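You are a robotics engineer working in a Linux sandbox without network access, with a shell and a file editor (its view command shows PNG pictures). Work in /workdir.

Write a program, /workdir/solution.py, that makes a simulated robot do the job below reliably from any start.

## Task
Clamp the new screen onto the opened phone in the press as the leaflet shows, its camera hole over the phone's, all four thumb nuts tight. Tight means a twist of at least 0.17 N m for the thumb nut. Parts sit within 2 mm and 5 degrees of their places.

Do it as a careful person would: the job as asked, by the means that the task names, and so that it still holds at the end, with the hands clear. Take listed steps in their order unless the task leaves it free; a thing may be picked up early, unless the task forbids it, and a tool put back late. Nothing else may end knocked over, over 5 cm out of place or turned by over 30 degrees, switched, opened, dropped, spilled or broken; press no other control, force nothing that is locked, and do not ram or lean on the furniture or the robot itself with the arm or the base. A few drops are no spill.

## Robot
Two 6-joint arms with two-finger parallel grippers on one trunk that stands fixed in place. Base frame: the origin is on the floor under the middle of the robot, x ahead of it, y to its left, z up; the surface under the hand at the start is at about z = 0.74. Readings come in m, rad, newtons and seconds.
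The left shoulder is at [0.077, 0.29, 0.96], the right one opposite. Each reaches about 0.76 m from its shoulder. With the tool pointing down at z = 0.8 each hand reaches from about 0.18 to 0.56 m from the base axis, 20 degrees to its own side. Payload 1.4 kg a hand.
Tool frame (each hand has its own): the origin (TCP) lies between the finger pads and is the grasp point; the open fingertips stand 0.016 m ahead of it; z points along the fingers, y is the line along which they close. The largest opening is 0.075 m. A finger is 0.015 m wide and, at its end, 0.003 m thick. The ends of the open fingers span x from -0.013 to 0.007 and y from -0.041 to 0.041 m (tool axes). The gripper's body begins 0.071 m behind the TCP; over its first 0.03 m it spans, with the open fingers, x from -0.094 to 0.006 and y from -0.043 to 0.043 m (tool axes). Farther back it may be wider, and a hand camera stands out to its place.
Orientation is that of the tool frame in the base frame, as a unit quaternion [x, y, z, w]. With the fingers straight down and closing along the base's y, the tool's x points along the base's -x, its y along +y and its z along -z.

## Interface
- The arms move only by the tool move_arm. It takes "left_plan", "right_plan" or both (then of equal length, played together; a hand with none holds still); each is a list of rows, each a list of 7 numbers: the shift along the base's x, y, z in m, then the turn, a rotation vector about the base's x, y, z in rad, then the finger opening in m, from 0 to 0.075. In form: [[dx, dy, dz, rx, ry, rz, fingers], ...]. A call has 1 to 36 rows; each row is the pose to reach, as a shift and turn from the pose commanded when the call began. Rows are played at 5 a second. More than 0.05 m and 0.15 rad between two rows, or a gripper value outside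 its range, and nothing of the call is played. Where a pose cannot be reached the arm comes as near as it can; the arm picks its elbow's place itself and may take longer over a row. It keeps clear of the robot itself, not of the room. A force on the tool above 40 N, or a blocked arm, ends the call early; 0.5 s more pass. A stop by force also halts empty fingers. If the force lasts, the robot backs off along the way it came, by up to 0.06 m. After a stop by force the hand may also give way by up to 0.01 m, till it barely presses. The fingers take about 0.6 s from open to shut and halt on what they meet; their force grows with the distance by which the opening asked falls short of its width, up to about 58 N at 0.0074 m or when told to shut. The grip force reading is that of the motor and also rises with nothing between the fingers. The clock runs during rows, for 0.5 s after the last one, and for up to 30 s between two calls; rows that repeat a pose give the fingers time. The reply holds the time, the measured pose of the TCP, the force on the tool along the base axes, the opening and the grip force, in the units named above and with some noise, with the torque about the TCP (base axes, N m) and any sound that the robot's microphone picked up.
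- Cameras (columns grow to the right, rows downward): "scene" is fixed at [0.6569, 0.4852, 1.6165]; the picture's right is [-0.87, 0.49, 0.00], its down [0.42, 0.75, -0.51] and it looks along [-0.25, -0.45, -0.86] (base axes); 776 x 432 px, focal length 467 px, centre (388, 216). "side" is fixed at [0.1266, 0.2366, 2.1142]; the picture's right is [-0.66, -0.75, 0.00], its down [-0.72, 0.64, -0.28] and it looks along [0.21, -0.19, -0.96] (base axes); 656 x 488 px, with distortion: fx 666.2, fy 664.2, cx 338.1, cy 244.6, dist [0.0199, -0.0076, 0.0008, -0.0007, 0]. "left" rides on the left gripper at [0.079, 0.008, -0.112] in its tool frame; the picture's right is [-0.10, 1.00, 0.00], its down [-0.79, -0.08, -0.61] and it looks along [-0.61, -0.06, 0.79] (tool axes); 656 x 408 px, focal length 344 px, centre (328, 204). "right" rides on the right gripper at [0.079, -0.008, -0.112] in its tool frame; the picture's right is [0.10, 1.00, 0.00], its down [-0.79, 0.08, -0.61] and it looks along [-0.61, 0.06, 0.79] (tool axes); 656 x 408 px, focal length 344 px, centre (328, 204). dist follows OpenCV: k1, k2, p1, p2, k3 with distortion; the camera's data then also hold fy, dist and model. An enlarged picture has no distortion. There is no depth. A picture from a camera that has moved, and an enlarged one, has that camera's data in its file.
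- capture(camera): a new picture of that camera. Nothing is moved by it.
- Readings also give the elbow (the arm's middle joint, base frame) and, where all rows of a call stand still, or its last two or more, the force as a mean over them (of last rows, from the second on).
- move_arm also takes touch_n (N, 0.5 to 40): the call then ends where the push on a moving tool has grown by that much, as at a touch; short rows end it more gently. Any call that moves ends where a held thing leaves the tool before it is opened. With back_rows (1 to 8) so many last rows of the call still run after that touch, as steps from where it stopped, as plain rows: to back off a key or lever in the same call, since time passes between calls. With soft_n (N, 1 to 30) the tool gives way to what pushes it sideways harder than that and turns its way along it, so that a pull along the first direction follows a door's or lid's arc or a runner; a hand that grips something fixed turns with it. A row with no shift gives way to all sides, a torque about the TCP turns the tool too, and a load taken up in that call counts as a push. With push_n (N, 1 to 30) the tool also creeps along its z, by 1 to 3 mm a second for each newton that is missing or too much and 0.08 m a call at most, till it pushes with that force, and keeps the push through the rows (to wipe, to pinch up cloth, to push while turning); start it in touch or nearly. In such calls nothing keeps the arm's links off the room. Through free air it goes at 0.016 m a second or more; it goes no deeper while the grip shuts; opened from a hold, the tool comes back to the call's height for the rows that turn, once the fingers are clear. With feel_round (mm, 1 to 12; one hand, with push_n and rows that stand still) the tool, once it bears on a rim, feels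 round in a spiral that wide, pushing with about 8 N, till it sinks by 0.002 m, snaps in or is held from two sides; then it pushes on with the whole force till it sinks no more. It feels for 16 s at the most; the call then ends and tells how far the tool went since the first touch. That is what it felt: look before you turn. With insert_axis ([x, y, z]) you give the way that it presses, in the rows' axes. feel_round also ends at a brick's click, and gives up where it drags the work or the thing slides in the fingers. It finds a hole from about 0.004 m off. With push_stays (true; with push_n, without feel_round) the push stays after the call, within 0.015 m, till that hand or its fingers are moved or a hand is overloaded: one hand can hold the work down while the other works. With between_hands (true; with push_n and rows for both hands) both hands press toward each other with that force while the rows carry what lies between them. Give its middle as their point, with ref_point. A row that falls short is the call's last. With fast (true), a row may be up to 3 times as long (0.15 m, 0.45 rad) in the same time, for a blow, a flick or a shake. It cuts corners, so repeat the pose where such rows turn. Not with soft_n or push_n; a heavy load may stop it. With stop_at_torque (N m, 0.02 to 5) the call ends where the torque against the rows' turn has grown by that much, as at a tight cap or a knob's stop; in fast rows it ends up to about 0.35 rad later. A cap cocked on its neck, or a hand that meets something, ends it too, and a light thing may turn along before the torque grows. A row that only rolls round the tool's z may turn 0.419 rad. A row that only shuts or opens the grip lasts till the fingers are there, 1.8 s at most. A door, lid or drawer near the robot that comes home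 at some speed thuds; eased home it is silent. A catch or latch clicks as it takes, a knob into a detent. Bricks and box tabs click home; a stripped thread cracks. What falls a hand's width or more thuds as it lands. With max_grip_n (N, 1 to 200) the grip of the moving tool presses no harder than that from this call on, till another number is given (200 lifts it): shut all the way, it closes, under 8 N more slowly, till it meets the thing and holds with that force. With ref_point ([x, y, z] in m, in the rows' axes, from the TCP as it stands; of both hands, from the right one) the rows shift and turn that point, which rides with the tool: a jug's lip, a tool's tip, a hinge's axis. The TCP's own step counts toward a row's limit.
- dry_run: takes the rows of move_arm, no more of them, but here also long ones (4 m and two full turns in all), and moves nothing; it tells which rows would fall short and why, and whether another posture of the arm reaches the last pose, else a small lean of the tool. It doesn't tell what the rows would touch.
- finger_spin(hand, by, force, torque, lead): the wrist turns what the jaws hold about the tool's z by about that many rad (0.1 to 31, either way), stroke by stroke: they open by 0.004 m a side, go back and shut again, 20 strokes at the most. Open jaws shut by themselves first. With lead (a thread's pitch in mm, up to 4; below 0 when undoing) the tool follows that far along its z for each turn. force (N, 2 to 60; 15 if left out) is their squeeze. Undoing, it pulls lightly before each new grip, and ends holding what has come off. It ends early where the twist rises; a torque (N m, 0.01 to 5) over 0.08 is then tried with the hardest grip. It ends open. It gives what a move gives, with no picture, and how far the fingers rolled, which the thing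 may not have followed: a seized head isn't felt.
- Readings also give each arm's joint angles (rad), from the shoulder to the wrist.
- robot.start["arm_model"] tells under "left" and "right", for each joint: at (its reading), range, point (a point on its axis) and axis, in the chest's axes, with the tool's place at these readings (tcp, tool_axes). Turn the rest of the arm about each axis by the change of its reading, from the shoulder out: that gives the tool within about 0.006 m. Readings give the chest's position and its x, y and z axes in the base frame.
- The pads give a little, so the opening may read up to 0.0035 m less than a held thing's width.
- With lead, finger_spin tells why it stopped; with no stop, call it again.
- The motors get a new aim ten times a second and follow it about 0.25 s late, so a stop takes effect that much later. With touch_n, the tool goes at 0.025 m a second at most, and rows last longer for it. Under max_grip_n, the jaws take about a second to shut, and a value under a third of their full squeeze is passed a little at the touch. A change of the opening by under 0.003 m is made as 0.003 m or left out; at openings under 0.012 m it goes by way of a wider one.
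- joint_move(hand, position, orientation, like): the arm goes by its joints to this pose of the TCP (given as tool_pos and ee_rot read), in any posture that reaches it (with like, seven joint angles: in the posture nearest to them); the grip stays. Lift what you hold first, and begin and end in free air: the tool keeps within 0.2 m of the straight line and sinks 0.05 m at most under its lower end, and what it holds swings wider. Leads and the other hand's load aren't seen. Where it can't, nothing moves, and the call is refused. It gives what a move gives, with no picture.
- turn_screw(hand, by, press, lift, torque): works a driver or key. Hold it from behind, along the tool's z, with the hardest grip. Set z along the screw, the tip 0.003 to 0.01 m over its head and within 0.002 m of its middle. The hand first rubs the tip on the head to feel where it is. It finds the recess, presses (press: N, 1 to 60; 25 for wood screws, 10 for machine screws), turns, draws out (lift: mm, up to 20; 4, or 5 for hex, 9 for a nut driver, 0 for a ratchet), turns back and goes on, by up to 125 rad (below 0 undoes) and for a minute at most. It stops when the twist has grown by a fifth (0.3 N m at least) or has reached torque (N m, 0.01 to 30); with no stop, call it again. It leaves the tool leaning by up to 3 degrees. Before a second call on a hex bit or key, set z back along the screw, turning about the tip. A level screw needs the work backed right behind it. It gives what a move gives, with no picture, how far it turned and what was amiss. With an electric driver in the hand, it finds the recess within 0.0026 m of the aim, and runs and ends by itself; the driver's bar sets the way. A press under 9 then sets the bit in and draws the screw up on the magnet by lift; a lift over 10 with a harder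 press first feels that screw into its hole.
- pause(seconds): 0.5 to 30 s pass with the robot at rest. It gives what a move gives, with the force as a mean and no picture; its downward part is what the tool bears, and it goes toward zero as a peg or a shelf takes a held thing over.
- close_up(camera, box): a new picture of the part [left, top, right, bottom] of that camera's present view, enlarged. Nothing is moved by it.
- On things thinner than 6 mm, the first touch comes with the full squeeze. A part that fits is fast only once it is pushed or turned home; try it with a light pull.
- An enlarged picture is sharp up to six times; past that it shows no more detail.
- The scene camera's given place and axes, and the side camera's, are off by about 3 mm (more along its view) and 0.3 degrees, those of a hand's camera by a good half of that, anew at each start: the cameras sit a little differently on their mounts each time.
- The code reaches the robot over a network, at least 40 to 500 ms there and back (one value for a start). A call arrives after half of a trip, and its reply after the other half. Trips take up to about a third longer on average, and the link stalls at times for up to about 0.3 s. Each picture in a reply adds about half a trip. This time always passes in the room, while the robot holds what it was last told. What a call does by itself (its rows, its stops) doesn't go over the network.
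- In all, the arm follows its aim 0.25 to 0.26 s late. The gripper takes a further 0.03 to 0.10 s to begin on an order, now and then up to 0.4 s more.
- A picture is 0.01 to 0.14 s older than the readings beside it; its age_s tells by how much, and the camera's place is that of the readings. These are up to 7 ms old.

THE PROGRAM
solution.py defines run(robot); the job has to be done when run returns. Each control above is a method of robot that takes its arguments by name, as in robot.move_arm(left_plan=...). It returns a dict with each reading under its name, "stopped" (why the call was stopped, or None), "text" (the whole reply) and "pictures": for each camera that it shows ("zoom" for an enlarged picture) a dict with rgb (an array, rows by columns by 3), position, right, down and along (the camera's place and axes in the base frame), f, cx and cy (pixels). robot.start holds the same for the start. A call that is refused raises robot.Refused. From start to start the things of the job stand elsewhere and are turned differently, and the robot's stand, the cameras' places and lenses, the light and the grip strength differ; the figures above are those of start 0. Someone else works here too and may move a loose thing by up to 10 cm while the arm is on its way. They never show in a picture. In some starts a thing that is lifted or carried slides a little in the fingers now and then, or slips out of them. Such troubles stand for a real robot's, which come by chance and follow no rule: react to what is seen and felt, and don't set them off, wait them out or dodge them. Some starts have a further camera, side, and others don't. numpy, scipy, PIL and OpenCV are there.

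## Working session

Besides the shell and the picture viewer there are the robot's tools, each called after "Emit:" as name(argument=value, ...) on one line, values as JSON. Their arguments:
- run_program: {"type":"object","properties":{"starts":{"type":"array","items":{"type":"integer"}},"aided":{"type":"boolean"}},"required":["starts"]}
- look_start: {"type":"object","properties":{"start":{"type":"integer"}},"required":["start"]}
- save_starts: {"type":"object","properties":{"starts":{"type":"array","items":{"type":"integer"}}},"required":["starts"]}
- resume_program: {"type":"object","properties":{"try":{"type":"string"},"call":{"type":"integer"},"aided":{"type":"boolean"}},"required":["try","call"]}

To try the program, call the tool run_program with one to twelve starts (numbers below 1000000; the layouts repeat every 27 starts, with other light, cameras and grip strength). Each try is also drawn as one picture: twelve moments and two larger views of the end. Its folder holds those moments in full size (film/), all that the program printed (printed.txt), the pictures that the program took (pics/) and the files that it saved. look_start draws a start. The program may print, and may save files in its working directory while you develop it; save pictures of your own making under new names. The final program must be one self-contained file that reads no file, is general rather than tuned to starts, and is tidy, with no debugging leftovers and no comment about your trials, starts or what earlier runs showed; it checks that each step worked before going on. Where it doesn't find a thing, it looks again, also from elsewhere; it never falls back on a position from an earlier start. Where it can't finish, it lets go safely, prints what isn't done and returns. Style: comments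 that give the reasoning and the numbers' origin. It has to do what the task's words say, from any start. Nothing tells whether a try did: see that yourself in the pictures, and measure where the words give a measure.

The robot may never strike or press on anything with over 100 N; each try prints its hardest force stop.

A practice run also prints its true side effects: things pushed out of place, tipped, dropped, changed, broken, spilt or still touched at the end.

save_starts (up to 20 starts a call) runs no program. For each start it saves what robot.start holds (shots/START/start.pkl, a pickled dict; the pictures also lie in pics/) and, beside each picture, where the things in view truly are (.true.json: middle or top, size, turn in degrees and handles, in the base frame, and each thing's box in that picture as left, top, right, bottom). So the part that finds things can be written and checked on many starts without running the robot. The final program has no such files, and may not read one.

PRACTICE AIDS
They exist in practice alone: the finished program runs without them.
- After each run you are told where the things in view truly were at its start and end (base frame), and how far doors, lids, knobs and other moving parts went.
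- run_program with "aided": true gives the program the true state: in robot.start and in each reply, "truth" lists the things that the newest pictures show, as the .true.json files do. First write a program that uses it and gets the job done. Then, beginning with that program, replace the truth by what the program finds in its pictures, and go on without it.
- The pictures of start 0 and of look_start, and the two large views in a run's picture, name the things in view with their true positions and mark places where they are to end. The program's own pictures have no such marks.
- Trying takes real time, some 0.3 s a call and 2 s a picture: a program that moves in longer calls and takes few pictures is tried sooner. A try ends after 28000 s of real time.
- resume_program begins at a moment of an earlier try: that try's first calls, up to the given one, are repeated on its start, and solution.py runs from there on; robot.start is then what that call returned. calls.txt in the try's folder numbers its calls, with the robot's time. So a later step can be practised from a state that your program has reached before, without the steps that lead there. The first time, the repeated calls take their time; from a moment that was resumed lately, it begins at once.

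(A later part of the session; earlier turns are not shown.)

```bash
cd /workdir; tail -45 runs/034_start5/solution.py; grep -n "stop_at\|max_grip" runs/034_start5/calls.txt | cut -c1-200 | tail -5; cut -c1-200 runs/033_start5/printed.txt | head -70
```

```text
    for k,p,Rm,seat in st['things']:
        t=Thing(k,Pose(p,Rm)); t.seat=seat and Pose(*seat); B.things.append(t)
    B.bed=B.all('bed')[0]
    for a,d in zip(B.arms,st['arms']): a.__dict__.update({k:(Pose(*v) if isinstance(v,tuple) else v) for k,v in d.items()}); a.told_opening=a.opening
    return B
def nut_yaw(nut):
    c=[t for t in _truth[0] if 'nut' in t['name']]
    if not c: return ''
    t=min(c,key=lambda t:np.linalg.norm(np.array(t['centre'][:2])-nut.pose.p[:2])); return 'T %s %s'%(t['yaw'],t['foot_top_z'][0])
def run(robot):
    B=restore(robot,'/workdir/runs/033_start5/state_down.pkl',Handler); LOOKLOG[0]=True
    try:
      for i,nut in enumerate(B.all('nut')):
        arm,grasp,H=plan_strokes(B,nut); log(arm.hand,H[[0,-1]]/DEG)
        tool=lambda h: flat(*nut.seat.p,h)@grasp
        B.take_turn(arm); arm.opening=STROKE_OPENING
        mid=np.median(H); a,b=mid+36*DEG,mid-36*DEG
        if i==1:
            for h in (H[-1],mid,H[0]): B.travel(arm,tool(h).raised(.03)); B.see(arm,nut)
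            arm.move(tool(H[0]),step=.006); B.see(arm,nut)
            arm.opening=0
            for h0,h1 in ((H[0],mid),(mid,H[-1])):
                arm.move(*[tool(h) for h in np.linspace(h0,h1,9)[1:]],step=.15,push=NO_PUSH,max_grip_n=15)
                log('miss',d6(arm.pose.minus(tool(h1))),arm.force,(arm.joints(arm.read)-arm.joints(arm.reading_for(tool(h1))))*1000,arm.joints(arm.read)*10,arm.sag*1000); B.see(arm,nut); log('miss',d6(arm.pose.minus(tool(h1))))
            arm.set_fingers(STROKE_OPENING); log('miss',d6(arm.pose.minus(tool(h1)))); B.see(arm,nut)
        B.travel(arm,tool(a).raised(.03)); B.see(arm,nut); LOOKLOG[0]=i==0
        arm.move(tool(a),step=.006); B.see(arm,nut); arm.settle(tool(a),1.5*MM,rise=1)
        for stroke in range(6):
            arm.opening=0
            whole=arm.move(*[tool(h) for h in np.linspace(a,b,19)[1:]],step=.15,push=NO_PUSH,max_grip_n=35,stop_at_torque=.12)
            h=(arm.pose@grasp.inv()).yaw
            log('stroke',whole,'%.0f'%((a-h)/DEG),_robot[0][arm.hand+'_grip_force'],arm.torque*100,nut_yaw(nut),_robot[0]['stopped'])
            if not whole:
                for k in range(12):
                    h-=5*DEG
                    arm.move(tool(h),push=NO_PUSH); log('  step',d6(arm.pose.minus(tool(h))),mm([arm.width]),_robot[0][arm.hand+'_grip_force'],arm.torque*100,nut_yaw(nut))
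                    if arm.torque[2]>.3: break
                arm.set_fingers(STROKE_OPENING); log('  opened',nut_yaw(nut))
                if k<11: break
            arm.opening=STROKE_OPENING
            arm.move(*[tool(x) for x in np.linspace(h,a,9)[1:]],step=.15)
        arm.move(arm.pose.raised(.025),step=.006)
        log('all',[(t['yaw'],t['foot_top_z'][0]) for t in _truth[0] if 'nut' in t['name']])
      dump(B,'tight')
    except Trouble as e: log('TROUBLE',e)
[ 185|333|   0s] strokes left lean 40 [ 32. -72.]
[ 189|337| 428s]   gauge (0.1 0.1 52.1) T -62.0 0.792 [([0.56, 0.04, 0.792], 0.0, 0, [0.774, 0.81])]
[ 193|339| 431s]   gauge (0.1 0.0 52.0) T -62.0 0.792 [([0.56, 0.04, 0.792], 0.0, 0, [0.774, 0.81])]
[ 196|341| 434s]   gauge (0.1 -0.1 51.9) T -62.0 0.792 [([0.56, 0.04, 0.792], 0.0, 0, [0.774, 0.81])]
[ 198|343| 437s]   gauge (0.0 -0.1 51.8) T -62.0 0.792 [([0.56, 0.04, 0.792], 0.0, 0, [0.774, 0.81])]
[ 207|346| 442s]   stroke 104 True (0.9 -0.3 1.6)(0.0 -0.1 0.2) end (0.2 -1.1 0.6)(-0.5 -0.4 0.0) (23.2) [-2.9 -0.7  0.1] [ 0. 12.  6.] T -167.0 0.792
[ 216|348| 449s]   stroke 104 True (-1.3 0.9 -2.7)(-0.1 0.4 -0.0) end (-0.7 0.3 -3.0)(0.3 -0.2 -0.0) (22.8) [-3.5  0.5 -1.3] [-6.  5.  4.] T 91.0 0.791
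[ 225|350| 455s]   stroke 104 True (-0.4 -0.1 -0.7)(0.0 0.2 0.1) end (-0.0 -0.3 -1.4)(0.0 -0.2 0.0) (23.2) [-1.6  0.6 -0.3] [-3.  0.  4.] T -13.0 0.791
[ 233|352| 462s]   stroke 104 True (-1.0 -0.1 -0.9)(-0.2 0.1 0.0) end (-0.2 -0.9 -2.6)(0.3 -0.1 -0.0) (22.8) [-3.7  0.3  0.6] [-7. -4.  4.] T -117.0 0.791
[ 241|354| 468s]   stroke 104 True (-0.2 0.4 -0.5)(-0.1 0.2 -0.1) end (-0.2 -0.7 -2.2)(-0.3 -0.4 0.0) (23.2) [-4.2 -0.1  0.4] [-3.  8.  7.] T 139.0 0.79
[ 252|356| 475s]   stroke 104 True (0.1 0.2 -0.5)(0.2 -0.1 -0.1) end (0.0 -1.2 -1.2)(0.1 -0.4 0.0) (22.8) [-3.9  0.9  0.1] [ 4. -9. -1.] T 34.0 0.79
[ 256|358| 478s]   gauge (-0.1 0.2 50.2) T 34.0 0.79 [([0.56, 0.04, 0.792], 0.0, 0, [0.774, 0.81])]
[ 263|359| 482s]   stroke 104 True (-0.1 0.5 -1.3)(0.2 -0.0 -0.0) end (0.1 -0.4 -0.7)(0.2 -0.1 -0.0) (23.2) [ 0.   0.3 -0.6] [ 2. -8.  2.] T -69.0 0.79
[ 273|361| 488s]   stroke 104 True (0.1 -1.0 0.1)(-0.2 0.1 -0.1) end (-0.2 0.2 -1.0)(0.3 -0.3 -0.0) (22.8) [-1.5 -0.5 -0.5] [ 3. 17.  4.] T -174.0 0.79
[ 282|363| 495s]   stroke 104 True (1.3 0.1 -0.1)(0.0 0.0 0.0) end (-0.1 -0.6 -2.0)(0.2 -0.4 -0.0) (23.2) [-2.7 -0.5 -0.8] [-7. -3.  5.] T 83.0 0.789
[ 292|365| 501s]   stroke 104 True (0.0 1.0 0.2)(0.1 -0.1 0.2) end (-0.3 -0.3 -1.1)(-0.1 -0.4 0.0) (22.8) [-4.1  0.5 -0.8] [1. 8. 3.] T -21.0 0.789
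[ 300|367| 508s]   stroke 104 True (-0.4 -0.5 0.8)(-0.1 0.2 -0.1) end (-0.5 0.7 -2.5)(0.1 -0.2 -0.0) (23.2) [-2.2 -0.4  0.4] [-4. 12.  3.] T -125.0 0.789
[ 307|369| 514s]   stroke 104 True (0.3 0.3 1.7)(-0.1 0.0 0.0) end (-0.1 -0.6 -0.1)(-0.2 -0.5 0.0) (23.2) [-2.3  0.3  0.3] [-6. 19.  5.] T 131.0 0.788
[ 310|371| 517s]   gauge (0.2 -0.2 48.5) T 131.0 0.788 [([0.56, 0.04, 0.792], 0.0, 0, [0.774, 0.81])]
[ 318|372| 521s]   stroke 104 True (-0.1 -0.2 -0.5)(-0.1 0.2 0.2) end (-0.4 0.3 -3.3)(0.1 -0.3 -0.0) (23.2) [-5.1  0.3 -0.2] [ 5. -9.  7.] T 28.0 0.788
[ 328|374| 527s]   stroke 104 True (0.3 -1.3 -0.6)(0.2 -0.1 0.1) end (-0.6 0.3 -1.6)(-0.2 -0.5 0.0) (23.2) [-2.3  0.3  0. ] [-6.  6.  5.] T -75.0 0.788
[ 339|376| 534s]   stroke 104 True (-1.1 0.0 -0.1)(-0.1 0.1 -0.2) end (-0.3 0.3 -2.6)(-0.1 -0.3 0.0) (22.8) [-3.7  0.4  0.5] [-2. 13.  0.] T -178.0 0.788
[ 350|378| 540s]   stroke 103 True (0.7 -0.5 -0.8)(0.1 -0.0 -0.2) end (-0.3 -0.1 -4.0)(0.1 -0.4 0.0) (23.2) [-2.8 -0.6  0.3] [-8. 13.  7.] T 78.0 0.787
[ 360|380| 547s]   stroke 104 True (-0.2 0.1 0.3)(0.0 -0.2 0.0) end (-0.2 0.1 -1.1)(-0.2 -0.3 0.0) (22.8) [-1.9  0.4  0.5] [ 0. 20.  1.] T -26.0 0.787
[ 370|382| 553s]   stroke 104 True (-1.4 0.4 -1.0)(0.1 -0.2 0.1) end (-0.3 0.1 -1.2)(-0.3 -0.2 0.0) (23.2) [-2.5  0.  -0.6] [-4.  7.  3.] T -129.0 0.787
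[ 375|384| 556s]   gauge (0.0 -0.3 46.8) T -129.0 0.787 [([0.559, 0.04, 0.792], 0.0, 0, [0.774, 0.81])]
[ 381|385| 560s]   stroke 103 True (0.9 0.4 -0.6)(-0.0 0.1 -0.2) end (0.2 0.5 -4.2)(-0.1 -0.2 0.0) (22.8) [-1.2 -0.9  0.2] [-4. 15.  6.] T 126.0 0.786
[ 388|387| 566s]   stroke 8 True (-0.3 1.1 -0.5)(-0.1 0.3 -0.1) end (0.6 0.1 -0.0)(0.1 -0.2 0.0) (23.2) [ 3.8 -2.  -1.2] [3. 7. 7.] T 118.0 0.786
[ 392|389| 568s]   gauge (0.0 -0.2 46.7) T 118.0 0.786 [([0.559, 0.04, 0.792], 0.0, 0, [0.774, 0.81])]
[ 393|389| 568s] strokes right lean 28 [104. -40.]
[ 406|392| 580s]   gauge (0.1 0.0 52.1) T -77.0 0.792 [([0.559, 0.04, 0.792], 0.0, 0, [0.774, 0.81])]
[ 414|396| 586s]   gauge (0.2 -0.1 52.4) T -77.0 0.792 [([0.559, 0.04, 0.792], 0.0, 0, [0.774, 0.81])]
[ 418|398| 590s]   gauge (-0.1 -0.1 52.3) T -77.0 0.792 [([0.559, 0.04, 0.792], 0.0, 0, [0.774, 0.81])]
[ 421|400| 592s]   gauge (-0.0 -0.0 52.4) T -77.0 0.792 [([0.559, 0.04, 0.792], 0.0, 0, [0.774, 0.81])]
[ 429|401| 597s]   stroke 144 True (0.4 1.5 -0.9)(-0.2 0.3 0.2) end (-2.9 -2.9 -9.0)(-0.4 0.8 0.0) (23.2) [-4.1 -3.9 -1.8] [11. -7.  7.] T 139.0 0.791
[ 439|403| 605s]   stroke 144 True (-0.2 -0.7 -2.8)(-0.3 0.2 -0.0) end (-4.0 -2.2 -7.7)(-0.2 1.2 0.0) (23.2) [-3.5 -3.2 -0.8] [11. -4.  1.] T -5.0 0.791
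[ 451|405| 612s]   stroke 144 True (-1.3 -0.2 -2.1)(-0.1 0.1 0.1) end (-3.1 -2.3 -5.8)(-0.2 1.0 0.0) (22.8) [-3.1 -3.3 -2.3] [16. -2.  2.] T -147.0 0.791
[ 469|407| 620s]   stroke 144 True (-1.3 -0.9 -1.7)(-0.2 0.4 -0.2) end (-3.3 -2.1 -7.9)(-0.3 1.1 0.0) (22.8) [-3.4 -3.6 -2.4] [17. -5.  3.] T 68.0 0.79
[ 480|409| 627s]   stroke 144 True (0.4 0.4 0.1)(0.2 -0.1 0.3) end (-3.4 -2.4 -4.7)(-0.3 0.9 0.0) (23.2) [-4.6 -4.2 -1.9] [6. 2. 5.] T -77.0 0.79
[ 492|411| 634s]   stroke 144 True (0.2 0.2 0.6)(0.2 0.0 0.2) end (-3.3 -2.6 -4.8)(-0.4 0.8 0.0) (23.2) [-0.2 -0.9 -3.4] [ 6. -6.  3.] T 139.0 0.789
[ 497|413| 638s]   gauge (-0.1 -0.1 49.8) T 139.0 0.789 [([0.559, 0.04, 0.792], 0.0, 0, [0.774, 0.81])]
[ 518|422| 649s]   stroke 144 True (-2.1 -0.8 -3.1)(-0.4 0.9 0.1) end (-3.4 -2.0 -11.4)(-0.1 1.1 0.0) (23.2) [-3.  -3.1 -2.4] [ 2. -3.  4.] T -4.0 0.789
[ 529|424| 657s]   stroke 144 True (0.3 -0.1 0.5)(-0.0 -0.1 0.1) end (-3.4 -2.3 -7.7)(-0.3 0.4 0.0) (22.8) [-0.9 -2.4 -2.7] [2. 4. 0.] T -148.0 0.789
[ 539|426| 664s]   stroke 145 True (0.8 0.3 1.1)(0.3 -0.1 0.0) end (-2.3 -1.9 -9.2)(-0.4 0.7 0.0) (22.8) [-2.9 -4.2 -2. ] [ 12. -13.   4.] T 67.0 0.788
[ 551|428| 671s]   stroke 144 True (-0.2 -0.7 -0.8)(-0.3 -0.1 -0.2) end (-2.9 -2.5 -8.9)(-0.0 0.5 0.0) (23.2) [-1.  -1.8 -2.4] [-1. 12.  3.] T -78.0 0.788
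[ 565|430| 678s]   stroke 144 True (-0.8 0.1 -0.8)(0.1 -0.1 0.1) end (-2.9 -2.2 -6.4)(0.0 0.8 0.0) (23.2) [-3.  -3.2 -2.2] [6. 8. 6.] T 139.0 0.787
[ 579|432| 686s]   stroke 144 True (0.3 -0.5 -0.3)(0.1 -0.2 -0.1) end (-2.8 -2.1 -5.9)(-0.3 0.7 0.0) (23.2) [ 0.6 -1.  -2.4] [-10.   2.  -6.] T -4.0 0.787
[ 585|434| 689s]   gauge (-0.2 -0.1 47.2) T -4.0 0.787 [([0.56, 0.04, 0.792], 0.0, 0, [0.774, 0.81])]
[ 599|435| 694s]   stroke 144 True (0.2 1.3 -0.6)(0.0 0.1 0.3) end (-2.6 -1.7 -9.0)(-0.0 1.1 0.0) (22.8) [-4.  -3.1 -2. ] [ 15. -13.  -1.] T -147.0 0.787
[ 615|437| 701s]   stroke 108 True (-0.4 0.7 0.4)(0.1 -0.1 -0.1) end (-0.9 0.4 -3.8)(0.1 -0.0 -0.0) (22.8) [-1.3 -1.8 -0.6] [-4. -1.  2.] T 105.0 0.786
[ 620|439| 704s]   gauge (0.1 0.0 46.4) T 105.0 0.786 [([0.56, 0.04, 0.792], 0.0, 0, [0.774, 0.81])]
[ 620|439| 704s] strokes right lean 40 [ 72. -16.]
[ 624|442| 707s]   gauge (0.1 0.4 63.3) T -46.0 0.792 [([0.56, 0.04, 0.792], 0.0, 0, [0.774, 0.81])]
[ 630|446| 712s]   gauge (-0.0 -0.1 52.0) T -46.0 0.792 [([0.56, 0.04, 0.792], 0.0, 0, [0.774, 0.81])]
[ 633|448| 714s]   gauge (0.2 -0.1 52.2) T -46.0 0.792 [([0.56, 0.04, 0.792], 0.0, 0, [0.774, 0.81])]
[ 636|450| 716s]   gauge (-0.1 -0.1 52.1) T -46.0 0.792 [([0.56, 0.04, 0.792], 0.0, 0, [0.774, 0.81])]
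[ 645|451| 720s]   stroke 88 True (-0.9 1.1 1.3)(-0.2 0.3 0.2) end (-0.6 -1.4 -4.2)(0.3 0.4 -0.0) (23.2) [-2.2 -3.  -1.3] [1. 0. 7.] T -134.0 0.792
[ 657|453| 726s]   stroke 88 True (-1.8 -0.7 -6.2)(-0.2 0.5 0.2) end (0.6 -0.8 -0.1)(0.6 0.2 -0.0) (23.2) [-3.7 -2.9 -0.7] [ 7. -8. -1.] T 139.0 0.791
[ 668|455| 732s]   stroke 88 True (-0.6 -0.4 -2.0)(0.1 0.3 0.2) end (-0.4 -1.6 -1.2)(0.1 -0.2 0.0) (23.2) [-3.9 -3.6 -0.1] [ 8. -2.  8.] T 50.0 0.791
[ 679|457| 738s]   stroke 88 True (-1.5 0.3 -2.0)(-0.2 0.2 -0.1) end (2.1 -1.6 5.0)(0.1 -0.5 0.0) (22.8) [-3.2 -2.6 -0.3] [-2. -3.  4.] T -34.0 0.791
[ 691|459| 744s]   stroke 88 True (-0.2 -0.1 0.4)(0.2 -0.2 -0.1) end (0.4 -1.9 3.7)(0.2 -0.3 0.0) (22.4) [-2.1 -2.5  0.2] [0. 3. 7.] T -122.0 0.791
[ 704|461| 750s]   stroke 88 True (0.0 -1.0 0.3)(-0.3 0.1 -0.2) end (1.4 -1.2 1.3)(0.4 -0.1 0.0) (22.8) [-3.9 -3.7  0.6] [ 16. -10.   4.] T 150.0 0.79
[ 709|463| 753s]   gauge (0.1 -0.1 51.0) T 150.0 0.79 [([0.56, 0.04, 0.792], 0.0, 0, [0.774, 0.81])]
[ 718|464| 757s]   stroke 88 True (0.3 0.6 -0.3)(-0.2 0.1 -0.1) end (2.3 -2.1 5.4)(0.1 -0.5 0.0) (22.4) [-3.5 -3.7  1.1] [ 8. -7.  5.] T 61.0 0.79
[ 730|466| 763s]   stroke 88 True (-1.0 0.7 -2.0)(-0.1 0.2 -0.1) end (2.0 -3.3 -0.2)(0.2 -0.2 0.0) (22.8) [-3.7 -2.3  0. ] [ 3. -8.  6.] T -30.0 0.79
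[ 743|468| 770s]   stroke 88 True (-0.5 -0.1 -0.6)(-0.0 -0.1 0.2) end (-0.6 -3.1 -0.4)(-0.0 0.7 0.0) (22.8) [ 0.4 -0.7  0.1] [17. -9.  2.] T -119.0 0.79
[ 755|470| 776s]   stroke 88 True (0.5 -0.1 -0.1)(-0.0 0.1 -0.2) end (0.8 -2.1 -2.4)(0.2 0.4 -0.0) (22.8) [ 1.8 -0.2  0.2] [-1. -1.  6.] T 152.0 0.789
[ 767|472| 782s]   stroke 88 True (-0.1 -0.4 1.0)(0.1 -0.1 0.1) end (1.6 -2.7 4.4)(0.1 -0.3 0.0) (22.8) [-2.9 -4.   0.4] [-2.  1.  7.] T 63.0 0.789
[ 779|474| 788s]   stroke 88 True (3.5 2.2 5.2)(0.3 -0.7 0.0) end (2.7 -2.2 4.0)(0.1 -0.4 0.0) (22.8) [-3.  -3.1  0.6] [ 8. -6.  4.] T -28.0 0.789
[ 784|476| 790s]   gauge (0.1 -0.1 49.5) T -28.0 0.789 [([0.56, 0.04, 0.792], 0.0, 0, [0.774, 0.81])]
```

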